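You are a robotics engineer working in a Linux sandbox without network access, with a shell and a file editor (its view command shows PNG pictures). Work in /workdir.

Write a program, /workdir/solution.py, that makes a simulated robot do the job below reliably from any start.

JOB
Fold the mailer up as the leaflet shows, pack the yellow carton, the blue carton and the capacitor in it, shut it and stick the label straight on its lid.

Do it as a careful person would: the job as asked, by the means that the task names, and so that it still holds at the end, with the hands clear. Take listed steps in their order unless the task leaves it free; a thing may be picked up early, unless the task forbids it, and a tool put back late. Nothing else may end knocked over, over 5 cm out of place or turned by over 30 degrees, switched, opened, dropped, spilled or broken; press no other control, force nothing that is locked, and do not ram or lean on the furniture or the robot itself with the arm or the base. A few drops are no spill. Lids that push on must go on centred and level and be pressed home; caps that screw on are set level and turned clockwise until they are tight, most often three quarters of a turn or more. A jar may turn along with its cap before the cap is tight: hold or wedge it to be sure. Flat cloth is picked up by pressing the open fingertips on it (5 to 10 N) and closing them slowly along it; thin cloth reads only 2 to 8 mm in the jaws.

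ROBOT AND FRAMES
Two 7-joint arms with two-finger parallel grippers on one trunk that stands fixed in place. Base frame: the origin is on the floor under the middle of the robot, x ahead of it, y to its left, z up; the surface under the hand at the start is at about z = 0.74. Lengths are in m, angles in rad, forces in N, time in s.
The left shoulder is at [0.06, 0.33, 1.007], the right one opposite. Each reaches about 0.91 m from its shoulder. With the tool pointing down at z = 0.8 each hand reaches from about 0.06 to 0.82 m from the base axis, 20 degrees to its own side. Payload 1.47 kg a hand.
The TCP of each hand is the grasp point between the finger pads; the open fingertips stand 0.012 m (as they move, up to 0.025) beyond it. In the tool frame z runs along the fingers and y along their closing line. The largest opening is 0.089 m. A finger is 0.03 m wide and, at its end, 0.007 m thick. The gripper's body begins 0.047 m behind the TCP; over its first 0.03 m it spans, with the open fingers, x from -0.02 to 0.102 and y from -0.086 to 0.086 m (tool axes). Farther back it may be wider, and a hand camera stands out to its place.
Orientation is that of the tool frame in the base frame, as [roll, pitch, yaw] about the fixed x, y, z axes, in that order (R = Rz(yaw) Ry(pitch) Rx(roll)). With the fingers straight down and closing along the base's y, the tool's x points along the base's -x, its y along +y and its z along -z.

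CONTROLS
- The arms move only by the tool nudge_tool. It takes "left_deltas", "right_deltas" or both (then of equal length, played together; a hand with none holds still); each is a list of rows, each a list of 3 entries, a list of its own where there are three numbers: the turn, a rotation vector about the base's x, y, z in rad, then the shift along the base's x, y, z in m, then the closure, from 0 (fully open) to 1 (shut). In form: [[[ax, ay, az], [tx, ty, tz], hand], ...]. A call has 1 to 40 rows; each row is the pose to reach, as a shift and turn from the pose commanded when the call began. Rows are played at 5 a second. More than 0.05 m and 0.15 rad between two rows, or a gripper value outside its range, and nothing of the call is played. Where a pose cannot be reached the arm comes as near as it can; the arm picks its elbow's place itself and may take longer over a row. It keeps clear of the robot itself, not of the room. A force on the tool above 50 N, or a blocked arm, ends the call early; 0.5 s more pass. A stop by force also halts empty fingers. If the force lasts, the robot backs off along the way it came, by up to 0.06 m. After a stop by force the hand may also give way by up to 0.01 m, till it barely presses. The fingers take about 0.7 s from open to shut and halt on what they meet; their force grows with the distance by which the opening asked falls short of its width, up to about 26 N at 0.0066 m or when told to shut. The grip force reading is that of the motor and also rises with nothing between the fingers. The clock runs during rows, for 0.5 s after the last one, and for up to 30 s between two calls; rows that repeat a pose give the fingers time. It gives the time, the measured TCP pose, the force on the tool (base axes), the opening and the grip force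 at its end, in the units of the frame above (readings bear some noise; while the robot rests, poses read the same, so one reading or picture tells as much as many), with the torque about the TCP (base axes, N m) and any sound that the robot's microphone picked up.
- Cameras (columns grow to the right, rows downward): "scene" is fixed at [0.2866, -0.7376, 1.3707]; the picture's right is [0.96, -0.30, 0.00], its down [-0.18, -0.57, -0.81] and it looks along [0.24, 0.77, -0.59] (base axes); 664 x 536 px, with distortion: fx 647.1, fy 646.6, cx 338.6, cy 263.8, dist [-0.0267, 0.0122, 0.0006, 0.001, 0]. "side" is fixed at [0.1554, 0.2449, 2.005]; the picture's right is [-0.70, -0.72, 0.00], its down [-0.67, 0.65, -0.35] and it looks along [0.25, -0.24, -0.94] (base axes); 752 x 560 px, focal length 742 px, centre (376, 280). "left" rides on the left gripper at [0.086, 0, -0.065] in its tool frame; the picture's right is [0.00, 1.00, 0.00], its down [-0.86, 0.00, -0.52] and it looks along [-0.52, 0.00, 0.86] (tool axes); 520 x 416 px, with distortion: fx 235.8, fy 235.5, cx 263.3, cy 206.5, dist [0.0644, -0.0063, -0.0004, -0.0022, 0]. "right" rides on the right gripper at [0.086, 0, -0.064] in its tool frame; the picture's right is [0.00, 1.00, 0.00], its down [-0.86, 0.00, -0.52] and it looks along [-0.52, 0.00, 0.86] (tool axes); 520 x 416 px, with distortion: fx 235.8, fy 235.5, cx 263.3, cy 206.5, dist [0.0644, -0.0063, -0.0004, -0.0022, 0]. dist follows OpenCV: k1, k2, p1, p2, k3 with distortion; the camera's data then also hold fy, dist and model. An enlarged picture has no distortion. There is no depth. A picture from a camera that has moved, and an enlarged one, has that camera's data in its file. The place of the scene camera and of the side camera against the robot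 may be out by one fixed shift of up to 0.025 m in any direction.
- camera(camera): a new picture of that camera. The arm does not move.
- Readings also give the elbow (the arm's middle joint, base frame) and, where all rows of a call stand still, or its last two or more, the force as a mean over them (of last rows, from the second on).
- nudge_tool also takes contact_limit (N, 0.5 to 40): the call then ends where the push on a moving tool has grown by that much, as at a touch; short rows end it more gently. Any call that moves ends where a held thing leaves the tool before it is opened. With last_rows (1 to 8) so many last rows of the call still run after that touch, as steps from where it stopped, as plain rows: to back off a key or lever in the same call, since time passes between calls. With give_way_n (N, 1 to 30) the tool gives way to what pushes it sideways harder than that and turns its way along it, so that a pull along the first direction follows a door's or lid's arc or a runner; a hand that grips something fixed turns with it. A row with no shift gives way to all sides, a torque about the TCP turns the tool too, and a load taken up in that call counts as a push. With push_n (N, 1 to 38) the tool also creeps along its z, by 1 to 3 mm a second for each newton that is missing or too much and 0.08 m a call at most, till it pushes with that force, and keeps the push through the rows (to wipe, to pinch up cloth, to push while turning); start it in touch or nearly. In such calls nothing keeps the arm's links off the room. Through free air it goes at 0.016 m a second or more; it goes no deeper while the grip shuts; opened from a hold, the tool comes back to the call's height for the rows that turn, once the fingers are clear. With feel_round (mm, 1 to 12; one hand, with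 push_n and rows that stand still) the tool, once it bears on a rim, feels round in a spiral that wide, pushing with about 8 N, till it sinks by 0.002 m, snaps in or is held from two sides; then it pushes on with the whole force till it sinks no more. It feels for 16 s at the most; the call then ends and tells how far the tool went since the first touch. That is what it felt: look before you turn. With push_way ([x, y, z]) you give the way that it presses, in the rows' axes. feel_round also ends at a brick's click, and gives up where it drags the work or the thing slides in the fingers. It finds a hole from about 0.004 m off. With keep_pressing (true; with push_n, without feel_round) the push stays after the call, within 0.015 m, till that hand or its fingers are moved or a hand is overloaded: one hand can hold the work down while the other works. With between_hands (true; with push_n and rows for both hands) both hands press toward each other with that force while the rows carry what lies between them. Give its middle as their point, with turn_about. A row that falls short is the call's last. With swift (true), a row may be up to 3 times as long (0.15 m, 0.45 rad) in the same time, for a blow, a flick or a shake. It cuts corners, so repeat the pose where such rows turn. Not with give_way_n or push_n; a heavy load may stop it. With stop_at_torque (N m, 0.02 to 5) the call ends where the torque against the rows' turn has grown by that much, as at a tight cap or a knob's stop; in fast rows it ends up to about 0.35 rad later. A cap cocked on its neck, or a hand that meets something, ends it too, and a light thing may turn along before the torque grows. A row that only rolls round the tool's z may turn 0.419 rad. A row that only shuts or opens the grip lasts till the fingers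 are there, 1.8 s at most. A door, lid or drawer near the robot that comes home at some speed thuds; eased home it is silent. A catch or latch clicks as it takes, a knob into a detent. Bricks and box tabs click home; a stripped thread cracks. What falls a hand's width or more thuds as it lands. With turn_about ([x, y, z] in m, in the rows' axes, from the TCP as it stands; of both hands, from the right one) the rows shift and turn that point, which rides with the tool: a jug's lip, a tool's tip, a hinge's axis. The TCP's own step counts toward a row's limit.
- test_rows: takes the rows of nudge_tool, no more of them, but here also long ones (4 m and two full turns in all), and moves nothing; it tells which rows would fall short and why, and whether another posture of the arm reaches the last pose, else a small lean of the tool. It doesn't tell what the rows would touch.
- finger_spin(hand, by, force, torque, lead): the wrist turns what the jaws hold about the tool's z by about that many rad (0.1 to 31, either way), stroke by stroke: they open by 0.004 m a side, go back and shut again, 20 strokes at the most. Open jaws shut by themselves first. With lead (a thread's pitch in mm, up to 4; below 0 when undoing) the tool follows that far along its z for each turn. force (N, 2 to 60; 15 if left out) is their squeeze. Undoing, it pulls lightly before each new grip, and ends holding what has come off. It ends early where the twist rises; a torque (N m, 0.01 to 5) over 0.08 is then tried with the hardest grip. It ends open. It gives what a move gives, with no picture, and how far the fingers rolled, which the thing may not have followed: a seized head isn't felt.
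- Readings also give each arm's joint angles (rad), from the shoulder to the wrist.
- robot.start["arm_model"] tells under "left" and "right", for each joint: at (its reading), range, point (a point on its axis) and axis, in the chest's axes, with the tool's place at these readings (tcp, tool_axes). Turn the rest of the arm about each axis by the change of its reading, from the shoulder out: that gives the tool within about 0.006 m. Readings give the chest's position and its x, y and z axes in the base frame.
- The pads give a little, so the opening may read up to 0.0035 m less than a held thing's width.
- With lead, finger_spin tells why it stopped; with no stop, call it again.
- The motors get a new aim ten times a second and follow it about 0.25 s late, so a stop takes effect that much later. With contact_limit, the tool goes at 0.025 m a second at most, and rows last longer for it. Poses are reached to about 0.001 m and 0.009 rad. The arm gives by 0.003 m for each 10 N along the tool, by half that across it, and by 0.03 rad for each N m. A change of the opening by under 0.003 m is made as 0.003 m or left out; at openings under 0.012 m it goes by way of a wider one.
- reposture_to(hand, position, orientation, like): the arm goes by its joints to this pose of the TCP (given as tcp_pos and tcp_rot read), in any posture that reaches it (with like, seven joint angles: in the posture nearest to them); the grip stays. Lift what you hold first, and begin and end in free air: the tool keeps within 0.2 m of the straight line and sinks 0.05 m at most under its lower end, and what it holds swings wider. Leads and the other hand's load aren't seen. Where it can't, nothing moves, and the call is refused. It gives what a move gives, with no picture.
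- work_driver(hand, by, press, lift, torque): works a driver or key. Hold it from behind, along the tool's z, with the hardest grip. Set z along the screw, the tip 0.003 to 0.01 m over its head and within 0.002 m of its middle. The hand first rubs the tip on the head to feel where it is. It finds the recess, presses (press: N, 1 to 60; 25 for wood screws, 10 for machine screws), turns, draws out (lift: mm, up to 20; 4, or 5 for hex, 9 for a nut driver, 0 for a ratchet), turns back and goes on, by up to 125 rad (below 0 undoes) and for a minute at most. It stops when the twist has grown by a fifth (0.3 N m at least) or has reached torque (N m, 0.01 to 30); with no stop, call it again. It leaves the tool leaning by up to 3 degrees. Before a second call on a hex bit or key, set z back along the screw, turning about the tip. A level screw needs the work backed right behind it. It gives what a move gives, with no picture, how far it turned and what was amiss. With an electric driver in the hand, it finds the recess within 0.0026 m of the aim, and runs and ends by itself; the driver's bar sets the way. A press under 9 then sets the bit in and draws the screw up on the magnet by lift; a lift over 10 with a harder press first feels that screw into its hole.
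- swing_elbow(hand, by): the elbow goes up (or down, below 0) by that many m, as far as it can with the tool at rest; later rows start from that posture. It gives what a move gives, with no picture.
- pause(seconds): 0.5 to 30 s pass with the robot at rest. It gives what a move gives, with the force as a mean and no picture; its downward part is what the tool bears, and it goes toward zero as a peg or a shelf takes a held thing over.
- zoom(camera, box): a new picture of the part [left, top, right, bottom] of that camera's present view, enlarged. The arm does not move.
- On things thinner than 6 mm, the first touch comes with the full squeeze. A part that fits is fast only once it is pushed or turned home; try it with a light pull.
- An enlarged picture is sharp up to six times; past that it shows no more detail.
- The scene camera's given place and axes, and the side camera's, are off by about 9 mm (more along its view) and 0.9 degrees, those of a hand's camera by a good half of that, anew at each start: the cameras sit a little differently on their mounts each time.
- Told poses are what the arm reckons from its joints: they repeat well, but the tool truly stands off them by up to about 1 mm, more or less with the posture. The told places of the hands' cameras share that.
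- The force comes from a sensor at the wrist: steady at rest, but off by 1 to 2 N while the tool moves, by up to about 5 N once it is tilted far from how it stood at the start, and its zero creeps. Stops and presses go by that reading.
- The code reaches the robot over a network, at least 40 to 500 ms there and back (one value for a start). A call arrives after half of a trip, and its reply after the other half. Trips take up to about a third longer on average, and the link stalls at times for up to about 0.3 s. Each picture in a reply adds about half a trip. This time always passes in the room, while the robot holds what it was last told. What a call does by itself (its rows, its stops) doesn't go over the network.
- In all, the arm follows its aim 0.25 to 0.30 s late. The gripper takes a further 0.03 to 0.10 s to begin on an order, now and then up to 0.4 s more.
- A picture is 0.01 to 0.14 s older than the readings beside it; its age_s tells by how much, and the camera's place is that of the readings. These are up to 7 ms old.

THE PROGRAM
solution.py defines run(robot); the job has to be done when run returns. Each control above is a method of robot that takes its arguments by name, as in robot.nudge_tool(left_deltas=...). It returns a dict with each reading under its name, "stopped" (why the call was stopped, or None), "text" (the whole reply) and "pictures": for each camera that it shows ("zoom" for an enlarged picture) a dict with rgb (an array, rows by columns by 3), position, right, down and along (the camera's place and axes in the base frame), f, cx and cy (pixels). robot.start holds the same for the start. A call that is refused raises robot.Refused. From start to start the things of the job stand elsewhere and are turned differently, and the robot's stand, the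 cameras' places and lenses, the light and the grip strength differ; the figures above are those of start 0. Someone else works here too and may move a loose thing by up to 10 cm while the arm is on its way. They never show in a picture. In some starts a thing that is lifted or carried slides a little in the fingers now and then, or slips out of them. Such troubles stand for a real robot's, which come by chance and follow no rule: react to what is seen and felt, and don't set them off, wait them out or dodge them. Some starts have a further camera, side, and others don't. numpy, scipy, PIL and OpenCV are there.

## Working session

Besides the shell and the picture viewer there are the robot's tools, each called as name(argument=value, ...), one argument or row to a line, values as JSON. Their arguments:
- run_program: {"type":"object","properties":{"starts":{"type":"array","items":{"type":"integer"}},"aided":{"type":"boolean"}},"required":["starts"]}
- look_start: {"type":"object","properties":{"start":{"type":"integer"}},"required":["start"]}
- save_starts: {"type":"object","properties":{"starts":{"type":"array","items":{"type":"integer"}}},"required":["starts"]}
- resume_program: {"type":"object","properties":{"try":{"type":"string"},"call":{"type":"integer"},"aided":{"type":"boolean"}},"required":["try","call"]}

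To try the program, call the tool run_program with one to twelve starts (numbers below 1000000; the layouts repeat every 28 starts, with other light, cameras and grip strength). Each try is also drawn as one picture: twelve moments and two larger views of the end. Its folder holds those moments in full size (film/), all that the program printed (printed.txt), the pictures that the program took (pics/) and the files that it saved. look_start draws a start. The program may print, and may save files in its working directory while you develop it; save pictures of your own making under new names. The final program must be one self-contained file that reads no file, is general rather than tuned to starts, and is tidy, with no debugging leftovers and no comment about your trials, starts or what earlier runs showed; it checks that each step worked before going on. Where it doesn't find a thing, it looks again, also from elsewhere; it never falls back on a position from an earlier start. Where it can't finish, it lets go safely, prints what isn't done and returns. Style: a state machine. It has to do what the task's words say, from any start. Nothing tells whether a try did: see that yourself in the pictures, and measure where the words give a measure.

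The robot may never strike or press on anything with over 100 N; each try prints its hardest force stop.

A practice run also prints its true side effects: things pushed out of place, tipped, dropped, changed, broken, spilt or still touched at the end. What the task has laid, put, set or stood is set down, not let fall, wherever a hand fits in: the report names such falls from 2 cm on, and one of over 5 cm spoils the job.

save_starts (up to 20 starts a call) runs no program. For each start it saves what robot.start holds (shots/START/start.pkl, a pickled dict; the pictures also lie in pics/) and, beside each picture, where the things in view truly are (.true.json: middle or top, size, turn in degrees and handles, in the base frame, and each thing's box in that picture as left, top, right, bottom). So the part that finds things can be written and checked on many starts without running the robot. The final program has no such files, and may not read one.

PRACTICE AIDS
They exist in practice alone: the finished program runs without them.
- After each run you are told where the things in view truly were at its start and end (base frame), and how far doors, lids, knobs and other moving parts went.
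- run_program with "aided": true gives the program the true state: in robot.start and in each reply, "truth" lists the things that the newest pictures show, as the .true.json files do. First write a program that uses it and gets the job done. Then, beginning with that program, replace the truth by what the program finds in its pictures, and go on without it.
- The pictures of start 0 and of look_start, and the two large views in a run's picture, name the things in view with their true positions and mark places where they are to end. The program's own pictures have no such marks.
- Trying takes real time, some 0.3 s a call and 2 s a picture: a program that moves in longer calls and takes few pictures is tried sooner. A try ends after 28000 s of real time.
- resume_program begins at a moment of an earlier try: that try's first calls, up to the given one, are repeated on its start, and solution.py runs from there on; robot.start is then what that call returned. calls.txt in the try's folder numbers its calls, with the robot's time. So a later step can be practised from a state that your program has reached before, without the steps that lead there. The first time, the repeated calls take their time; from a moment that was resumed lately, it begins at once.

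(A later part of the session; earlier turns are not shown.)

```bash
cd /workdir && cat dev/job.py
```

```text
# ---------------------------------------------------------------- the job
FLOOR = Frame(0, 0, 0)
# Each state: what it achieves, the method that does it, and that method's arguments.
STATES = {
    'survey': ('find the things on the table', 'survey'),
    'align': ('lay the blank out in front of the robot', 'align'),
    'crease': ('raise the front and the back wall off the table', 'start_creases'),
    'lid': ('raise the lid off the table', 'raise_lid'),
    'back': ('fold the back wall up', 'fold_back'),
    'front': ('fold the front wall up', 'fold_front'),
    'right ears': ('fold the right ears in', 'fold_ears', 'right'),
    'left ears': ('fold the left ears in', 'fold_ears', 'left'),
    'left side': ('raise the left side', 'raise_side', 'left'),
    'left lock': ('roll the left side wall in', 'roll_side', 'left'),
    'right side': ('raise the right side', 'raise_side', 'right'),
    'right lock': ('roll the right side wall in', 'roll_side', 'right'),
    'yellow': ('pack the yellow carton', 'pack', 'yellow carton', -47.5),
    'blue': ('pack the blue carton', 'pack', 'blue carton', 45.0),
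    'capacitor': ('pack the capacitor', 'pack', 'capacitor', -2.0),
    'contents': ('see that all three things lie in the mailer', 'check_contents'),
    'right wing': ('fold the right wing in', 'fold_wing', 'right'),
    'left wing': ('fold the left wing in', 'fold_wing', 'left'),
    'tuck': ('fold the tuck flap in', 'fold_tuck'),
    'shut': ('shut the lid', 'shut_lid'),
    'peel': ('take the label off its feeder', 'peel_label'),
    'stick': ('stick the label straight on the lid', 'stick_label'),
    'smooth': ('press the label down', 'smooth_label'),
    'inspect': ('see the lid shut and the label straight on it', 'inspect')}
TRIES = 6
# Where the hands' cameras overlook the table from: x, y (to either side), height and lean, in two rounds.
STATIONS = ((340, 200, 350, 6), (560, 200, 330, -10)), ((420, 330, 380, 0), (520, 110, 380, -8))
# How far from the mailer's middle the items may reach without meeting a wing or the tuck flap.
ROOM_INSIDE = 71.0, 46.0


class Job:
    def __init__(self, robot):
        self.robot = robot
        self.arms = Arms(robot)
        self.eyes = Eyes(robot, self.arms)
        self.place = Frame(470, 0, -90)
        self.mailer = self.table = self.label = self.hold = None
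        self.items, self.working, self.unsure, self.aside = {}, (), False, {}

    def run(self, state='survey'):
        order, failures = list(STATES), dict.fromkeys(STATES, 0)
        while state:
            try:
                self.enter(state)
                state = dict(zip(order, order[1:])).get(state)
            except (Setback, self.robot.Refused, ValueError, cv2.error) as trouble:
                print(f'{state}: {trouble}')
                failures[state] += 1
                self.withdraw()
                if failures[state] >= TRIES:
                    print('Not done:', '; '.join(STATES[name][0] for name in order[order.index(state):]))
                    return
                state = getattr(trouble, 'redo', None) or state
        print('The mailer is folded, packed, shut and labelled.')

    def enter(self, state):
        _, method, *arguments = STATES[state]
        if self.unsure and state != 'survey':
            self.look({name: self.mailer.angles[name] for name in self.working})
        self.working, self.unsure, self.aside = (), False, {}
        getattr(self, method)(*arguments)

    # ------------------------------------------------------------ getting about
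    def resting(self, hand, spin, gap=0.0):
        at = self.place.world((SIDES[hand] * (230 + self.aside.get(hand, 0)), -80, 260))
        return Pose(at, easy_spin(hand, spin, at), gap=gap)

    def waiting(self, hand):
        """Where a hand goes when it has nothing to do. With the label in it, it stays turned as it is."""
        now = self.arms.aim[hand]
        if self.hold == (hand, 'label'):
            return now.but(at=self.place.world((200, 40, 240)))
        return self.resting(hand, now.spin)

    def way_to(self, hand, path):
        """A path, reached by way of the hand's resting place, where the wrist rolls."""
        return [self.resting(hand, pose.spin, path[0].gap) for pose in (self.arms.aim[hand], path[0])] + path

    def loitering(self, busy):
        """Paths that take the other hands, if they are in free air, to their resting places."""
        return {hand: [self.waiting(hand)] for hand, now in self.arms.aim.items() if hand not in busy
                and now.at[2] > TABLE_Z + 200 and np.linalg.norm(now.at - self.waiting(hand).at) > 40}

    def set_elbow(self, hand, spin, elbow):
        self.rest(hand, *self.loitering([hand]))
        self.arms.reposture(hand, self.resting(hand, spin), elbow)

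    def travel(self, paths, **options):
        """From free air along the given paths."""
        for hand, path in paths.items():
            if self.arms.awkward(hand, 0):
                self.set_elbow(hand, path[0].spin, 0)
        ways = {hand: self.way_to(hand, path) for hand, path in paths.items()}
        self.arms.move({**self.loitering(paths), **ways}, **options)

    def approach(self, hand, path, work=(), elbow=0, **options):
        """From free air along a path, with the elbow placed so that the arm also gets through the poses of its work."""
        arms, misses = self.arms, {}
        if SIDES[hand] * (path[-1].spin - heading(hand, path[-1].at)) > 122:
            elbow = 1
        arms.move(self.loitering([hand]))
        for side in dict.fromkeys((elbow, 0, 1, -1)):
            if misses or arms.awkward(hand, side):
                self.set_elbow(hand, path[0].spin, side)
            misses[side] = arms.misses(hand, self.way_to(hand, [*path, *work]))
            if not misses[side]:
                break
        if min(misses, key=misses.get) != side:
            self.set_elbow(hand, path[0].spin, min(misses, key=misses.get))
        arms.move({hand: self.way_to(hand, path)}, **options)

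    def view_from(self, poses):
        self.travel({hand: [within_reach(hand, pose)] for hand, pose in poses.items()}, leeway=60)

    def rest(self, *hands):
        poses = {hand: self.waiting(hand) for hand in hands}
        try:
            self.arms.move(poses)
        except OutOfReach:
            for hand, pose in poses.items():
                self.arms.reposture(hand, pose)

    def rise(self, hand):
        pose = self.arms.aim[hand]
        self.arms.move({hand: within_reach(hand, pose.moved(UP * max(TABLE_Z + 240 - pose.at[2], 0)))}, leeway=40)

    def along(self, u, v, z):
        return self.mailer.frame.axes @ (u, v, z)

    def back_out(self, hand):
        """Let go of whatever is between the fingers, draw them out lengthwise and go up."""
        arms = self.arms
        arms.ease(hand)
        pose = arms.aim[hand]
        if arms.gap(hand) > pose.gap + 1.2:
            pose = pose.but(gap=min(arms.gap(hand) + (10 if arms.gap(hand) > 20 else 30), FULL_GAP))
            arms.move({hand: pose})
        if pose.at[2] < TABLE_Z + 230:
            try:
                arms.move({hand: pose.moved(-45 * pose.axes[:, 2])}, leeway=20)
            except OutOfReach:
                arms.move({hand: arms.aim[hand].moved(UP * 45).but(lean=(0, 0))}, leeway=20)
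            self.rise(hand)
        self.rest(hand)

    def withdraw(self):
        """Take both hands away from the work after a setback, the holding one last. Only the label is not let go."""
        for hand in sorted(HANDS, key=lambda h: bool(self.hold) and h == self.hold[0]):
            for _ in range(3):
                try:
                    self.back_out(hand)
                    break
                except (Setback, self.robot.Refused):
                    self.arms.resync(hand)
        self.unsure = True
        if self.hold != ('right', 'label') or not self.holds_label():
            self.hold = None

    # ------------------------------------------------------------ holding the mailer
    def release(self):
        if self.hold:
            self.back_out(self.hold[0])
            self.hold = None

    def pin(self, hand, pose, force):
        self.approach(hand, [pose.moved(UP * z) for z in (110, 30, 14, 8, 4, 1.5)])
        self.arms.bear(hand, force)

    def hold_side_panel(self):
        if self.hold != ('right', 'panel'):
            self.release()
            self.hold = 'right', 'panel'
            self.pin('right', pin_pose(self.mailer, 165, 0, AWAY, (15, 0)), 26)

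    def hold_rim(self):
        if self.hold != ('right', 'rim'):
            if self.astray():
                self.hold_wall('right', 'side')
            self.release()
            self.hold = 'right', 'rim'
            self.pin('right', rim_pose(self.mailer), 11)
            self.look()

    def astray(self):
        frame = self.mailer.frame
        return np.linalg.norm(frame.origin - self.place.origin) > 35 or abs(wrap(frame.yaw - self.place.yaw)) > 10

    def hold_wall(self, hand, wall):
        """Grip the front or a side wall, draw the mailer back to its place if it has strayed, and press it down."""
        if self.hold == (hand, wall):
            return
        self.release()
        arms, self.hold = self.arms, (hand, wall)
        pose = wall_pose(self.mailer, hand, wall)
        above = pose.moved(-40 * pose.axes[:, 2])
        self.approach(hand, [within_reach(hand, above.moved(UP * 90)), above, pose])
        arms.move({hand: pose.but(gap=0)})
        check(abs(arms.gap(hand) - (10.5 if wall == 'side' else 3.5)) < 2.5, f'the fingers are not on the {wall} wall')
        if self.astray():
            self.mailer = Mailer(self.place, self.mailer.angles)
            arms.move({hand: wall_pose(self.mailer, hand, wall).but(gap=0)}, step=8, swing=3)
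        arms.bear(hand, 12)
        self.assume({'front': 88})
        self.look(facing=wall == 'front')

    # ------------------------------------------------------------ looking
    def station(self, hand, target, distance, facing):
        s = SIDES[hand]
        tilt, spin = ((s * 8, -20), FACING[hand] - s * 28) if facing else ((s * 38, -12), OUTWARD[hand])
        return self.eyes.aimed(hand, target, self.place.axes[:2, :2] @ tilt, distance, spin + self.place.yaw)

    def look(self, expected=(), slack=4.0, facing=False):
        """Measure the mailer with the free hands' cameras. `expected` guesses at folds that have changed."""
        expected = dict(expected)
        guess = self.mailer.folded(expected)
        hands = [hand for hand in HANDS if not self.hold or hand != self.hold[0]]
        for slack, give in ((slack, 3.0), (30.0, 15.0), (6.0, 8.0), (30.0, 15.0), (6.0, 8.0)):
            flat = guess.angles['back'] < 60
            target = guess.frame.world(MIDDLE if flat else (0, 15, 50))
            self.view_from({hand: self.station(hand, target, 400 if flat else 345, facing) for hand in hands})
            views = [self.eyes.shoot(hand, guess.solids(), 15 + 5 * slack) for hand in hands]
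            creases = {**dict.fromkeys(guess.springy(), give), **dict.fromkeys(expected, 30.0)}
            seen, fit = fit_mailer(views, guess, slack, creases)
            if slack > 20:
                guess = Mailer(seen.frame, guess.angles)
            elif fit.support > 0.5:
                self.mailer = seen
                return seen.angles
        raise Setback('the mailer does not look as it should')

    def assume(self, angles):
        self.mailer = self.mailer.folded(angles)

    def overview(self, stations):
        views = []
        for x, y, z, lean in stations:
            self.view_from({hand: FLOOR.pose((x, -s * y, z), s * 180, (lean, 0)) for hand, s in SIDES.items()})
            views += [self.eyes.shoot(hand) for hand in HANDS]
        return views

    def look_at_label(self):
        for distance in (210, 340, 210):
            at = self.label.frame.origin
            spin = heading('right', at) - 60
            self.view_from({'right': self.eyes.aimed('right', at, (-8, -8), distance, spin, FULL_GAP)})
            views = [self.eyes.shoot('right', self.label.solids(), 0.45 * distance)]
            label, fit = fit_item(views, 'label', find_label(views)[1], 8)
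            if fit.support > 0.6:
                moved, self.label = np.linalg.norm(label.frame.origin - at), label
                if distance == 210 and moved < 45:
                    return
        raise Setback('the label is not to be seen on its feeder')

    def survey(self):
        for hand, s in SIDES.items():
            self.arms.reposture(hand, FLOOR.pose((380, -s * 200, 350), s * 180, gap=FULL_GAP))
        views, cartons = [], [name for name in ITEMS if 'carton' in name]
        for stations in STATIONS:
            views += self.overview(stations)
            found = [find_blank(views), find_label(views)] + [find_item(views, name, IN_REACH) for name in cartons]
            if min(score for score, _ in found) > 0.35:
                break
        else:
            raise Setback('not all the things of the job are to be seen')
        self.mailer, self.label, *items = (thing for _, thing in found)
        self.view_from({hand: self.eyes.aimed(hand, self.mailer.frame.world(MIDDLE), (-12, -36 * s), 440, -90 * s)
                        for hand, s in SIDES.items()})
        aslant = [self.eyes.shoot(hand, self.mailer.solids(), 50) for hand in HANDS]
        self.mailer, self.eyes.errors, fit = calibrate(views + aslant, self.mailer)
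        check(fit.support > 0.75, 'the pictures of the blank disagree')
        for view in views:
            view.correct(self.eyes.errors[view.hand])
        self.items = {name: fit_item(views, name, item, 8)[0] for name, item in zip(cartons, items)}
        self.look_at_label()
        nearest = min(self.mailer.frame.world(MIDDLE)[0], *(thing.frame.origin[0] for thing in (self.label, *items)))
        self.table = Table(find_table_edge(views, nearest - 15), False, self.label)
        if not self.identify('capacitor', views, self.table.free):
            self.search_table('capacitor')
        solids = [solid for thing in (self.mailer, *self.items.values()) for solid in thing.solids()]
        self.table = Table(self.table.edge, find_clutter(views, solids), self.label)
        self.place = self.table.work_place(self.mailer, list(self.items.values()))

    def views_of(self, at, solids=None):
        """Pictures of a spot from high up, one after the other: from the robot's side, and from the hand's own."""
        hand = 'left' if self.place.local(at)[0] < 0 else 'right'
        for tilt, spin in (((-18, 0), 130), ((-5, -22 * SIDES[hand]), -90)):
            self.view_from({hand: self.eyes.aimed(hand, at, tilt, 370, spin * SIDES[hand])})
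            yield self.eyes.shoot(hand, solids, 60)

    def identify(self, name, views, allowed):
        """Look straight at the best matches that the views hold. Tells whether one has proved to be the item."""
        for _ in range(3):
            score, match = find_item(views, name, allowed)
< truncated lines 301-606 >
        entry, over = pose_at(start - 27), [pose_at(a) for a in np.linspace(start, top, 11)]
        self.approach(hand, [entry.moved(self.along(*shift)) for shift in way_in] + [entry], over)
        self.arms.move({hand: over})
        self.arms.wait(5)
        away = [pose_at(60).moved(self.along(SIDES[hand] * u, v, z)) for u, v, z in ((40, 0, 15), (60, -25, 100))]
        self.arms.move({hand: [pose_at(a) for a in np.linspace(top - 15, 60, 6)] + away})

    def fold_ears(self, side):
        s = SIDES[side]
        self.hold_wall(OTHER[side], 'front')
        folded = {f'{side} {end} ear': 85 for end in ('back', 'front')}
        self.working, way_in = list(folded), ((s * 35, 0, 110), (s * 35, 0, 30))
        for end, top in (('back', 155), ('front', 148)):
            self.swing_flap(side, lambda a: ear_pose(self.mailer, side, end, a), 0, top, way_in)
        angles = self.look(folded)
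        check(min(angles[name] for name in folded) > 42, 'an ear has not stayed in')
        self.assume(folded)

    def raise_side(self, side):
        """Tip the mailer to get a finger under the flat side, and bend that up until it stays off the table."""
        arms, s, other, outer = self.arms, SIDES[side], OTHER[side], side + ' outer'
        self.hold_wall(other, 'front')
        box, self.working = self.mailer, [outer]
        if box.angles[outer] > 20:
            return
        beside = box.frame.pose((s * 245, 0, 11), INWARD[side], (s * 30, -6))
        path = [side_pose(box, side, a, 10) for a in (13, 25, 37, 49, 61, 73, 61, 49, 37, 25)]
        self.approach(side, [beside.moved(UP * 130), beside.moved(UP * 60)], [beside, *path])
        arms.ease(other)
        standing = arms.aim[other]
        tipped = standing.turned(self.along(0, -s * 8, 0), box.frame.world((-s * HALF_U, 0, 0)))
        arms.move({other: tipped, side: beside}, step=15)
        arms.move({side: beside.moved(self.along(-s * 35, 0, 0))})
        arms.move({other: standing}, step=5)
        arms.bear(other, 12)
        arms.move({side: path + [path[-1].moved(self.along(s * 45, 0, z)) for z in (0, 110)]})
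        check(self.look({outer: 35}, slack=7, facing=True)[outer] > 20, 'the side has not stayed up')
        if np.linalg.norm(self.mailer.frame.origin - box.frame.origin) > 4:
            self.release()

    def roll_side(self, side):
        """Fold the side up and over the ears, and press its tab into the slot."""
        arms, s = self.arms, SIDES[side]
        locked = {f'{side} outer': 90, f'{side} top': 92, f'{side} inner': 88}
        self.hold_wall(OTHER[side], 'front')
        box, self.working, clicks = self.mailer, list(locked), arms.clicks
        outer, curl = box.angles[side + ' outer'], box.angles[side + ' top'] + box.angles[side + ' inner']
        check(outer > 45 or curl < 90, 'the side has folded back on itself')
        check(outer > 20, 'the side lies too low to get under', redo=side + ' side')
        rise = [side_pose(box, side, a, 10) for a in np.linspace(max(outer - 24, 9), 85, 7)]
        rise += [side_pose(box, side, 90, curl) for curl in (20, 35, 50, 65, 75)]
        way_in = [rise[0].moved(self.along(s * 45, 0, z)) for z in (110, 0)]
        if box.angles[OTHER[side] + ' outer'] < 80:
            behind = way_behind_lid(box, side, 68)
            way_in = behind + [lid_pose(box, side, a) for a in (80, 90, 99, 90, 75)] + behind[:0:-1] + way_in
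        self.approach(side, way_in, rise + [roll_pose(box, side, -15, 102), straddle_pose(box, side, 60, 89, 11)])
        arms.move({side: rise})
        arms.move({side: roll_pose(box, side, -15, 102)}, dwell=2)
        roll = [roll_pose(box, side, *step) for step in ((0, 102), (12, 100), (22, 92), (35, 89), (50, 88.5))]
        arms.move({side: roll}, step=10)
        arms.move({side: [straddle_pose(box, side, 58, 89, 22), straddle_pose(box, side, 60, 89, 11)]}, step=5)
        arms.move({side: [straddle_pose(box, side, 82.6, 82.6, z) for z in (11, 11, 11, 11, 8)]}, step=3, dwell=2)
        arms.move({side: straddle_pose(box, side, 70, 95, 9)}, dwell=2)
        arms.move({side: straddle_pose(box, side, 70, 95, 76)})
        for force in (14, 26):
            arms.move({side: [straddle_pose(box, side, 81, 81, z) for z in (76, 76, 76, 67)]})
            arms.bear(side, force)
            arms.ease(side)
            if arms.clicks > clicks:
                break
        away = straddle_pose(box, side, 120, 120, 160).moved(self.along(0, -30, 0))
        arms.move({side: [straddle_pose(box, side, 81, 81, 95), away]})
        self.rest(side)
        self.release()
        self.assume({'front': 89, 'back': 89, f'{side} front ear': 90, f'{side} back ear': 90})
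        angles = self.look(locked)
        check(arms.clicks > clicks and angles[f'{side} outer'] > 80, 'the side wall has not locked')
        self.assume(locked)

    def fold_wing(self, side):
        s, wing = SIDES[side], side + ' wing'
        self.place = self.table.farther_out(self.place)
        self.hold_wall(OTHER[side], 'side')
        self.working, before = [wing], self.mailer.frame
        self.swing_flap(side, lambda a: wing_pose(self.mailer, side, a), 0, 163, ((s * 50, 0, 70), (s * 50, 0, 0)))
        angle = self.look({wing: 92})[wing]
        check(angle > 65 and abs(wrap(self.mailer.frame.yaw - before.yaw)) < 6, 'the wing has not stayed in')
        self.assume({wing: 92})

    def fold_tuck(self):
        arms = self.arms
        if self.mailer.angles['tuck'] > 35:
            return
        self.hold_rim()
        box, self.working = self.mailer, ['tuck']
        lid, tuck = box.angles['lid'], box.angles['tuck']
        pose = tuck_pose(box, lid, tuck, 50)
        bend = [tuck_pose(box, -a / 9, a, 0) for a in np.linspace(tuck + 10, 90, 9)]
        way_in = [pose.moved(self.along(-140, 0, 75)), pose.moved(-60 * pose.axes[:, 2]), pose]
        self.approach('left', way_in, bend, elbow=-1)
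        arms.move({'left': pose.but(gap=0)})
        check(1.2 < arms.gap('left') < 6, 'the fingers are not on the tuck flap')
        arms.move({'left': bend})
        arms.wait(4)
        arms.move({'left': [tuck_pose(box, 0, a, 0) for a in (75, 62, 50)]})
        pose = tuck_pose(box, 0, 50, 40)
        arms.move({'left': pose})
        arms.move({'left': [pose.moved(-50 * pose.axes[:, 2]), pose.moved(-50 * pose.axes[:, 2] + UP * 30)]})
        check(self.look({'tuck': 46})['tuck'] > 28, 'the tuck flap has not stayed bent')

    def reopen(self, way_down):
        """Take the pinched lid back up the way it came, and on until it will stay upright."""
        arms = self.arms
        passed = np.argmin([np.linalg.norm(pose.at - arms.aim['left'].at) for pose in way_down])
        arms.move({'left': way_down[passed::-1] + [vee_pose(self.mailer, lid, 128, 36) for lid in (0, -10, -10, -10)]})
        arms.move({'left': vee_pose(self.mailer, 5, 80, 40, FULL_GAP)})
        self.assume({'lid': 5, 'tuck': 70})

    def lower_lid(self):
        """Pinch the tuck flap toward the lid, so that it passes inside the front wall as the lid comes down."""
        arms = self.arms
        self.hold_rim()
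        box = self.mailer
        lid, tuck = np.clip(box.angles['lid'], 0, 55), box.angles['tuck']
        entry = vee_pose(box, lid, tuck - 14, 40, FULL_GAP)
        bend = [vee_pose(box, lid + 6 * k ** 0.5, tuck + (110 - tuck) * k, 40, FULL_GAP)
                for k in np.linspace(0.1, 1, 6)]
        down = [vee_pose(box, a, np.interp(a, [20, 50, 70], [128, 124, 112]), np.interp(a, [10, 30, 70], [36, 31, 25]))
                for a in np.linspace(lid + 15, 70, 8)]
        way_in = [entry.moved(self.along(-140, 0, 55)), entry.moved(UP * 55), entry]
        self.approach('left', way_in, bend + down, elbow=-1)
        arms.move({'left': bend})
        arms.move({'left': [vee_pose(box, lid + 8, 120, 38, 70), vee_pose(box, lid + 10, 128, 36)]}, dwell=2)
        self.assume({'lid': 20, 'tuck': 70})
        if arms.move({'left': down}, contact_limit=16):
            self.reopen(down)
            raise Setback('the lid has jammed', redo='right wing')
        arms.move({'left': [shutting_pose(box, 72, 72, 45), shutting_pose(box, 74, 74)]}, step=12, dwell=2)
        arms.ease('right')
        arms.move({'right': arms.aim['right'].moved(self.along(20, -30, 20))})
        self.release()

    def shut_lid(self):
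        arms, lid, self.working = self.arms, self.mailer.angles['lid'], ['lid', 'tuck']
        if lid < 66:
            self.lower_lid()
        else:
            above = shutting_pose(self.mailer, lid - 10, 80)
            self.approach('left', [above.moved(UP * 100), above])
        press = [shutting_pose(self.mailer, a, 80) for a in (80, 86, 93, 98)]
        for limit in (20, 26, 32):
            arms.move({'left': press}, step=12, dwell=4, contact_limit=limit)
            down = arms.measured('left').at[2] < TABLE_Z + WALL + 2
            if down:
                break
        arms.move({'left': arms.aim['left'].moved(UP * 120)})
        self.assume({'lid': 88 if down else 78, 'tuck': 88})
        check(down and self.look({'lid': 90})['lid'] > 85, 'the lid does not stay shut')

    # ------------------------------------------------------------ the label
    def peeling(self, pitch):
        """The way in to the label, the pose under it, the pinch and the way up, with the fingers at this pitch."""
        feeder, depth = self.label.frame, max(11.5 * sin(pitch) / cos(pitch), 10)
        gap = max((depth + 9) / cos(pitch), 30)
        under = label_pose(feeder, pitch, -30, -depth, gap)
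        return ([label_pose(feeder, 70, -70, 120, gap), under.moved(-55 * under.axes[:, 2])], [under],
                [label_pose(feeder, pitch, PINCH, 2, g) for g in (gap, 12, 0)],
                [label_pose(feeder, pitch, PINCH + v, z, 0) for v, z in ((1, 10), (3, 25), (0, 60), (0, 110))])

    def laying(self):
        """The way down to the lid with the label, and away from it."""
        return [label_pose(self.label_place(), LABEL_PITCH, PINCH + v, z, 0)
                for v, z in ((0, 85), (0, 5), (-55, 20), (-100, 150))]

    def find_posture(self, spin, ways):
        """Try the right arm's postures in turn. Gives the number of the first of these ways that one of them allows."""
        for elbow in (0, 1, -1):
            self.arms.reposture('right', self.resting('right', spin), elbow)
            for k, way in enumerate(ways):
                if not self.arms.misses('right', way):
                    return k
        raise OutOfReach('no posture of the arm reaches the label\'s places')

    def holds_label(self):
        return 0.15 < self.arms.gap('right') < 3.5

    def peel_label(self):
        """Raise the end that overhangs the feeder with the lower finger, pinch it and lift the label off."""
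        arms = self.arms
        if self.hold:
            return
        self.look_at_label()
        self.rest('right')
        self.set_elbow('left', self.place.yaw + OUTWARD['left'], 1)
        spin, choices = self.label.frame.yaw + 180, [self.peeling(pitch) for pitch in (LABEL_PITCH, 33, 45, 53, 60)]
        try:
            choice = self.find_posture(spin, [sum(parts, []) + self.laying() for parts in choices])
        except OutOfReach:
            choice = self.find_posture(spin, [sum(parts, []) for parts in choices])
        way_in, under, pinch, way_up = choices[choice]
        arms.move({'right': way_in})
        arms.move({'right': under}, step=15)
        arms.move({'right': pinch}, step=3, dwell=3)
        check(self.holds_label(), 'the label is not between the fingers')
        self.hold = 'right', 'label'
        arms.move({'right': way_up[:-1]}, carrying=True, step=4)
        arms.move({'right': way_up[-1]}, carrying=True, step=20)

    def label_place(self):
        return Frame(*self.mailer.frame.world((LABEL_U, 0, 0))[:2], self.mailer.frame.yaw, TABLE_Z + WALL + CARD)

    def look_at_lid(self, raised):
        """How far the label lies off its place on the lid: across, along and in its turn."""
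        place = self.label_place()
        self.view_from({'left': self.eyes.aimed('left', place.origin, (0, 0), 250, OUTWARD['left'] + place.yaw)})
        fit = fit_laid_label(self.eyes.shoot('left', Item(place, self.label.size).solids(), 70), place, raised)
        check(fit.support > 0.5, 'the label is not to be seen on the lid', redo='peel')
        return fit.values[:3]

    def stick_label(self):
        """Lay the label straight on the lid. It clings to fingers, so each hand holds it down as the other leaves."""
        arms, aim = self.arms, self.label_place()

        def lay(v, z, gap=0):
            return label_pose(aim, LABEL_PITCH, PINCH + v, z, gap)

        if not self.hold:
            return
        if arms.misses('right', self.laying()):
            self.find_posture(aim.yaw + 180, [self.laying(), self.laying()[:-1]])
        for last in (False, False, True):
            arms.move({'right': lay(0, 85)}, carrying=True, step=24)
            arms.move({'right': [lay(0, 60), lay(0, 9)]}, carrying=True, step=6)
            u, v, askew = self.look_at_lid(raised=10)
            if last or np.hypot(u, v) < 3.5 and abs(askew) < 2.5:
                break
            arms.move({'right': lay(0, 60)}, carrying=True, step=6)
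            aim = Frame(*aim.world((-u, -v, 0))[:2], aim.yaw - askew, aim.origin[2])
        self.pin('left', self.label_place().pose((0, 20, 1), OUTWARD['left']), 7)
        arms.move({'right': lay(-2, 8.5, 10)}, dwell=3)
        arms.move({'right': lay(-30, 9.5, 10)}, step=3)
        arms.move({'right': [lay(-34, 24, 10), lay(-34, 24)]}, step=12, dwell=3)
        check(not self.holds_label(), 'the label has stayed between the fingers')
        self.hold = None
        arms.move({'right': [lay(0, 24), lay(0, 12), lay(0, 7)]}, step=12)
        arms.bear('right', 6)
        self.back_out('left')
        arms.ease('right')
        arms.move({'right': [lay(0, 24), lay(-100, 150)]}, step=20, leeway=40)
        arms.reposture('right', self.resting('right', aim.yaw + OUTWARD['right']))

    def smooth_label(self):
        """Dab the label down from end to end."""
        u, v, askew = self.look_at_lid(raised=0)
        place = self.label_place()
        label = Frame(*place.world((u, v, 0))[:2], place.yaw + askew, place.origin[2])
        dabs = [label.pose((a, b, z), OUTWARD['left'])
                for b in (27, 13, 0, -13, -27) for a in (-10, 10) for z in (7, 0, -6, -6, -6, 7)]
        self.approach('left', [dabs[0].moved(UP * 100)], dabs[:1])
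        self.arms.move({'left': dabs})
        self.back_out('left')

    def inspect(self):
        check(self.look({'lid': 90})['lid'] > 80, 'the lid has come open')
        u, v, askew = self.look_at_lid(raised=0)
        self.rest(*HANDS)
        off = np.hypot(u, v)
        check(off < 12 and abs(askew) < 6, f'the label sticks {off:.0f} mm and {abs(askew):.0f} degrees off its place')


def run(robot):
    Job(robot).run()
```

```bash
cd /workdir && sed -n 296,610p dev/job.py
```

```text
    def identify(self, name, views, allowed):
        """Look straight at the best matches that the views hold. Tells whether one has proved to be the item."""
        for _ in range(3):
            score, match = find_item(views, name, allowed)
            if score < 0.3:
                break
            for view in self.views_of(match.frame.origin, match.solids()):
                item, fit = fit_item([view], name, match, 8)
                if fit.support > 0.45:
                    self.items[name] = item
                    return True
            allowed = allowed & ~around(match.frame.origin, 40)
        return False

    def search_table(self, name):
        views = [view for stations in STATIONS for view in self.overview(stations)]
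        check(self.identify(name, views, self.table.free), f'the {name} is not to be seen')

    def search(self, name):
        """Look for an item that has gone, at first round where it was."""
        at = self.items[name].frame.origin
        if not self.identify(name, list(self.views_of(at)), self.table.free & around(at, 190)):
            self.search_table(name)

    # ------------------------------------------------------------ moving items
    def others(self, name):
        return [item for other, item in self.items.items() if other != name]

    def tall_room(self):
        tall = [solid[:, :2] for solid in self.mailer.solids() if solid[:, 2].max() > TABLE_Z + 40]
        return distance_to(cells_of(tall, (0, 0, 0)))

    def fetch(self, name, for_packing, shallow=False):
        """Take hold of an item. Gives the hand, and whether the item can go into the mailer like that."""
        hands = HANDS
        for _ in range(5):
            believed = self.items[name]
            grasps = {h: self.table.grasp(h, believed, self.others(name), self.tall_room(), for_packing) for h in hands}
            across = {h: lack(SIDES[h] * self.place.local(believed.frame.origin)[0], 0) for h in hands}
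            hand = min(hands, key=lambda h: grasps[h][0] + 0.25 * across[h])
            (_, pose, packable), hands, self.aside = grasps[hand], [hand], {OTHER[hand]: min(across[hand], 200)}
            near = pose.moved(-82 * pose.axes[:, 2])
            onward = [pose, pose.moved(UP * 27)]
            if for_packing and packable:
                onward += self.way_inside(hand, pose, 0, 10)
            self.approach(hand, [within_reach(hand, near.moved(UP * 155)), near], onward, leeway=25)
            self.items[name], fit = fit_item([self.eyes.shoot(hand, believed.solids(), 45)], name, believed, 8)
            shift = (self.items[name].frame.origin - believed.frame.origin)[:2]
            swing = wrap(self.items[name].frame.yaw - believed.frame.yaw)
            if fit.support > 0.35 and np.linalg.norm(shift) < 14 and abs(swing) < 15:
                break
            self.rise(hand)
            if fit.support <= 0.35:
                self.search(name)
                hands = HANDS
        else:
            raise Setback(f'the {name} is not where it is expected')
        width, pose = pose.gap - 16, pose.turned(UP * swing, pose.at).moved([*shift, 2.5 * shallow])
        self.arms.move({hand: pose.moved(UP * 32)}, step=18)
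        check(not self.arms.move({hand: pose}, step=5, contact_limit=8), f'a finger has met something at the {name}')
        self.arms.move({hand: pose.but(gap=width - 7)})
        check(abs(self.arms.gap(hand) - width + 1) < 4, f'the {name} is not between the fingers')
        return hand, packable

    def put_down(self, name, hand, goal, way_in=()):
        """Carry the item low over the table and along `way_in`, and set it down. If stopped, put it back."""
        arms, item, start, width = self.arms, self.items[name], self.arms.aim[hand], self.arms.gap(hand)
        lifted = start.moved(UP * 27)
        way = [lifted, *self.table.carry_way(hand, lifted, [*way_in, goal][0], self.tall_room()), *way_in]
        try:
            arms.move({hand: way}, carrying=True, step=24)
            check(abs(arms.gap(hand) - width) < 4, f'the {name} has slipped')
            arms.move({hand: goal}, step=5, contact_limit=5)
            check(arms.aim[hand].at[2] < goal.at[2] + 12, f'something is in the way of the {name}')
        except Setback:
            if abs(arms.gap(hand) - width) < 4:
                passed = np.argmin([np.linalg.norm(pose.at - arms.aim[hand].at) for pose in way])
                arms.move({hand: way[passed::-1]}, carrying=True, step=24)
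                arms.move({hand: start}, step=5, contact_limit=5)
            raise
        finally:
            end = arms.aim[hand]
            self.items[name] = self.lying(name, *end.at[:2], item.frame.yaw + end.spin - start.spin)
        arms.move({hand: end.but(gap=width + 6)})
        arms.move({hand: arms.aim[hand].moved(UP * 32)}, step=12)

    def lying(self, name, x, y, yaw):
        on_card = lookup(cells_of([solid[:, :2] for solid in self.mailer.solids()], (0, 0, 0)), np.array([x, y]))
        return Item(Frame(x, y, yaw, TABLE_Z + CARD * on_card), ITEMS[name])

    def set_aside(self, name, hand, taken, near):
        pose = self.arms.aim[hand]
        spot = self.table.parking_place(hand, taken, self.others(name), near)
        down = pose.but(at=np.r_[spot[:2], TABLE_Z + pose.at[2] - self.items[name].frame.origin[2] + 0.5])
        self.put_down(name, hand, down)
        self.rise(hand)

    def way_inside(self, hand, grasp, u, height):
        """Poses that take an item, held at this height, over a side wall and down to the mailer's floor."""
        s, lean = SIDES[hand], np.linalg.norm(grasp.lean)
        v = 0.7 * lean - 10
        return [self.mailer.frame.pose(np.add(at, UP * height), FACING[hand], (0, -lean), grasp.gap)
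                for at in ((s * 175, v - 12, 27), (s * 150, v - 8, 80), (u, v, 80), (u, v, 68), (u, v, CARD + 0.5))]

    def put_in(self, name, u):
        """Carry an item over a side wall and set it down on the mailer's floor."""
        hand, packable = self.fetch(name, True, shallow=abs(u) < 23)
        s, frame, pose = SIDES[hand], self.mailer.frame, self.arms.aim[hand]
        if not packable:
            taken = cells_of([rectangle(360, 260, 0, 30)], frame_values(frame))
            self.set_aside(name, hand, taken, frame.world((s * 250, 0, 0)))
            raise Setback(f'the {name} has to be taken anew')
        *way_in, goal = self.way_inside(hand, pose, u, pose.at[2] - self.items[name].frame.origin[2])
        self.put_down(name, hand, goal, way_in)
        return hand

    def reach_in(self, hand, path, **options):
        """Take the shut fingers into the mailer and along a path of points in its frame."""
        poses = [self.mailer.frame.pose(at, FACING[hand], (0, -6 - max(at[1], 0))) for at in path]
        if self.arms.aim[hand].at[2] > TABLE_Z + 100:
            self.approach(hand, [poses[0].moved(self.along(0, -25, 180))], poses)
        self.arms.move({hand: poses[0].moved(UP * 28)}, step=15)
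        check(not self.arms.move({hand: poses[0]}, step=5, contact_limit=6), 'the fingers find no room in the mailer')
        self.arms.move({hand: poses}, step=6, **options)
        self.arms.resync(hand)
        self.arms.move({hand: poses[-1].moved(UP * 30)}, step=15)

    def shift_item(self, name, hand, goal):
        """Push an item toward a side wall, which also squares it. Any other way, draw it by its top."""
        frame, item = self.mailer.frame, self.items[name]
        corners = frame.local(item.solids()[0])
        (u, v, _), way = corners.mean(0), np.sign(goal)
        if abs(goal) > 23 and way * (goal - u) > -2 and np.abs(corners[:, 1]).max() < ROOM_INSIDE[1]:
            start, end = u - way * (np.ptp(corners[:, 0]) / 2 + 14), goal - way * (min(item.size[:2]) / 2 + 6.5)
            self.reach_in(hand, [(a, np.clip(v - 2, -20, 6), 14) for a in (start, end, end - 5 * way)])
        else:
            top, v, near = CARD + item.size[2] + 4, 0.0, np.clip(v, -20, 6) - v
            path = [(u, corners[:, 1].mean() + near, top)] * 6 + [(goal, near, top)]
            self.reach_in(hand, path, push_n=3, push_way=[0, 0, -1])
        self.items[name] = self.lying(name, *frame.world((goal, v, 0))[:2], item.frame.yaw)

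    def look_inside(self, name, hand):
        """Measure an item that is believed to lie in the mailer. Gives its corners in the mailer's frame."""
        frame, item = self.mailer.frame, self.items[name]
        if self.arms.aim[hand].at[2] < TABLE_Z + 200:
            self.arms.move({hand: self.arms.aim[hand].moved(self.along(0, -15, 60))})
            self.rise(hand)
        tilt, spin = self.along(SIDES[hand] * 8, -5, 0)[:2], OUTWARD[hand] + frame.yaw
        self.view_from({hand: self.eyes.aimed(hand, frame.world((0, -8, 10)), tilt, 330, spin, FULL_GAP)})
        views = [self.eyes.shoot(hand, self.mailer.solids()[:1], 70)]
        self.items[name], fit = fit_item(views, name, item, 8)
        if fit.support < 0.3:
            self.search(name)
        return frame.local(self.items[name].solids()[0])

    def pack(self, name, goal):
        """Set an item down between the side walls, where the hand fits in, and push it on to its place."""
        self.release()
        hand, half = 'left', min(ITEMS[name][:2]) / 2
        if self.near_mailer(name, 60):
            self.look_inside(name, hand)
        if not self.near_mailer(name, 0):
            hand = self.put_in(name, np.clip(goal, -23, 23))
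            if abs(goal) > 23:
                self.shift_item(name, hand, goal)
        for _ in range(4):
            corners = self.look_inside(name, hand)
            check(self.near_mailer(name, 0), f'the {name} is not in the mailer')
            leaves_room = abs(goal) < 23 or (np.sign(goal) * corners[:, 0]).min() > abs(goal) - half - 4
            if leaves_room and (np.abs(corners[:, :2]) < ROOM_INSIDE).all():
                return
            self.shift_item(name, hand, goal)
        raise Setback(f'the {name} lies in the way')

    def check_contents(self):
        self.look()
        for state in ('yellow', 'blue', 'capacitor'):
            name = STATES[state][2]
            corners = self.look_inside(name, 'left')
            inside = (np.abs(corners[:, :2]) < np.add(ROOM_INSIDE, 2)).all()
            check(inside, f'the {name} does not lie well inside', redo=state)

    def near_mailer(self, name, margin):
        u, v, _ = self.mailer.frame.local(self.items[name].frame.origin)
        return abs(u) < HALF_U + margin and abs(v) < HALF_V + margin

    # ------------------------------------------------------------ laying out
    def drag(self, stroke):
        """Press both hands on the blank and draw them along their paths. Gives the number of the last pose reached."""
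        arms = self.arms
        self.travel({hand: [within_reach(hand, path[0].moved(UP * 150)), *(path[0].moved(UP * z) for z in (25, 12, 6))]
                     for hand, path in stroke.items()})
        arms.attempt({hand: [pose.moved(UP * 3) for pose in path[:1] * 6 + path] for hand, path in stroke.items()},
                     step=5, dwell=2, push_n=9, push_way=[0, 0, -1])
        last = np.argmin(sum(np.linalg.norm([pose.at - arms.aim[hand].at for pose in path], axis=1)
                             for hand, path in stroke.items()))
        arms.move({hand: [path[last].moved(UP * 14), path[last].moved(UP * 35)] for hand, path in stroke.items()})
        for hand in HANDS:
            arms.resync(hand)
        arms.move({hand: within_reach(hand, path[last].moved(UP * 150)) for hand, path in stroke.items()})
        return last

    def align(self):
        """Clear the items out of the way and drag the blank, with both hands, to the place of work."""
        for _ in range(20):
            frame = self.mailer.frame
            there = np.linalg.norm(frame.origin - self.place.origin) < 9 and abs(wrap(frame.yaw - self.place.yaw)) < 3.5
            route = self.table.route(frame, frame if there else self.place, list(self.items.values()))
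            taken = cells_of(BLANK, route) | cells_of(LOW_WORK, route[-1])
            in_the_way = [name for name, item in self.items.items() if distance_to(taken)[footprint([item])].min() < 12]
            if in_the_way:
                name = in_the_way[0]
                self.set_aside(name, self.fetch(name, False)[0], taken, self.items[name].frame.origin)
                continue
            if there:
                return
            self.mailer = Mailer(Frame(*route[self.drag(self.table.stroke(route))]))
            self.look(slack=12)
        raise Setback('the blank does not come to the place of work')

    # ------------------------------------------------------------ folding
    def lift_by_friction(self):
        """Press a pad against the front edge and raise it, and the base with it, round the back crease."""
        arms, box = self.arms, self.mailer
        depth = 5.0 if box.frame.world(FRONT_EDGE)[0] < self.table.edge - 2 else 0.3
        work = [edge_pose(box, 46, 0)] + [ramp_pose(box, *step) for step in ((25, 30), (12, 0), (70, 0), (40, 25))]
        self.approach('left', [edge_pose(box, 0, -8, 100), edge_pose(box, 0, -8, 8)], work)
        idle, overlap = arms.force('left'), 5.4
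        arms.move({'left': [edge_pose(box, 0, v, -depth) for v in (-6, -6, overlap)]}, step=4, dwell=2)
        overlap += np.clip((10.5 - (idle - arms.force('left')) @ box.frame.axes[:, 1]) / 1.8, -3, 5.5)
        arms.move({'left': edge_pose(box, 0, -2, -depth)}, step=4)
        press = [edge_pose(box, 0, v, -depth) for v in (1, 4)]
        press += [edge_pose(box, 0, overlap, z - depth) for z in (0, 0, 0, 1.5, 3, 5, 8)]
        lift = [edge_pose(box, a, overlap * (1 - 0.6 * sin(a) ** 2), -depth)
                for a in (*range(6, 47, 5), 46, 46, 37, 29, 22)]
        under = [edge_pose(box, 22, -14), ramp_pose(box, 25, 30), ramp_pose(box, 12, 22), ramp_pose(box, 12)]
        arms.move({'left': press + lift + under})

    def start_creases(self):
        """Tip the base up while the back wall is pinned. Then pin the base and raise the front wall on a finger."""
        arms, box = self.arms, self.mailer
        if box.angles['back'] > 10 and box.angles['front'] > 20:
            return
        check(max(box.angles.values()) > 10 or not self.astray(), 'the blank has left its place', redo='align')
        self.release()
        self.hold, self.working = ('right', 'back'), ['front', 'back']
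        self.pin('right', pin_pose(box, 18, 85, AWAY, (28, 0)), 26)
        if box.angles['front'] > 20:
            tipping = [ramp_pose(box, 18, 0, tipped) for tipped in (0, 10, 20, 30, 42, 42, 42, 30, 15, 0)]
            self.approach('left', [ramp_pose(box, 12, 30).moved(UP * 90), ramp_pose(box, 12, 30)], tipping)
            arms.move({'left': tipping})
        else:
            self.lift_by_friction()
        arms.ease('right')
        pose = base_pin_pose(box)
        arms.move({'right': [arms.aim['right'].moved(UP * 35), *(pose.moved(UP * z) for z in (45, 20, 10, 5, 1.5))]})
        self.hold = 'right', 'base'
        arms.bear('right', 26)
        arms.move({'left': [ramp_pose(box, a) for a in (20, 30, 40, 50, 60, 70, 70, 55, 40)]
                   + [ramp_pose(box, 40, 25), ramp_pose(box, 40, 25).moved(UP * 80)]})
        angles, self.working = self.look({'back': 13, 'front': 25}), ()
        check(angles['back'] > 10 and angles['front'] > 20, 'the walls have not stayed up')

    def raise_lid(self):
        if self.hold != ('right', 'base'):
            self.release()
            self.hold = 'right', 'base'
            self.pin('right', base_pin_pose(self.mailer), 26)
            self.look({'back': self.mailer.angles['back']})
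        box, start, self.working = self.mailer, self.mailer.angles['back'], ['back']
        check(start > 10, 'the lid lies too low to get under', redo='crease')
        up = [lid_pose(box, 'left', a, min(a / 3, 10)) for a in np.linspace(start + 3, 85, 8)]
        down = [lid_pose(box, 'left', a, lid) for a, lid in ((85, 10), (85, 10), (70, 4), (50, 0))]
        self.approach('left', way_behind_lid(box, 'left', max(start - 8, 7.5)), up)
        self.arms.move({'left': up + down + way_behind_lid(box, 'left', 30)[::-1]})
        self.assume({'back': 38})

    def fold_back(self):
        """Card springs back by nearly half, so each fold is taken far over and held there."""
        arms = self.arms
        self.hold_side_panel()
        start = self.look({'back': self.mailer.angles['back']}, facing=True)['back']
        check(start > 25, 'the lid has not stayed up', redo='lid')
        box, top, self.working = self.mailer, 156 + 4 * (start > 60), ['back']
        over = [lid_pose(box, 'left', a, np.clip((a - start) / 5, 0, 10)) for a in np.linspace(start - 5, 132, 11)]
        slide = [back_pose(box, 134, height) for height in (150, 125, 100, 75, 48)]
        self.approach('left', way_behind_lid(box, 'left', max(start - 12, 6)), over + slide)
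        arms.move({'left': over + slide + [back_pose(box, a, 48) for a in (140, 146, 151, top)]})
        arms.wait(8)
        easing = over[-1:] + [lid_pose(box, 'left', a, (a - 90) / 8) for a in range(125, 80, -10)]
        arms.move({'left': [back_pose(box, 145, 48)] + slide[::-1] + easing + way_behind_lid(box, 'left', 72)[::-1]})
        check(77 < self.look({'back': 86})['back'] < 105, 'the back wall does not stand upright')

    def fold_front(self):
        arms = self.arms
        self.hold_side_panel()
        box, start, self.working = self.mailer, self.mailer.angles['front'], ['front']
        entry = front_pose(box, max(start - 12, 10)).moved(self.along(0, -25, 5))
        over = [front_pose(box, a) for a in np.linspace(start, 146 + 5 * (start > 60), 12)]
        self.approach('left', [entry.moved(UP * 90), entry], over)
        arms.move({'left': over})
        arms.wait(6)
        easing = [front_pose(box, a) for a in range(135, 60, -10)]
        arms.move({'left': easing + [easing[-1].moved(self.along(0, -10, 100))]})
        self.rest('left')
        self.release()
        check(75 < self.look({'front': 82})['front'] < 105, 'the front wall does not stand upright')

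    def swing_flap(self, hand, pose_at, start, top, way_in):
        """Push a flap round from `start` to `top`, hold it there and let it come back."""
        entry, over = pose_at(start - 27), [pose_at(a) for a in np.linspace(start, top, 11)]
        self.approach(hand, [entry.moved(self.along(*shift)) for shift in way_in] + [entry], over)
        self.arms.move({hand: over})
        self.arms.wait(5)
```

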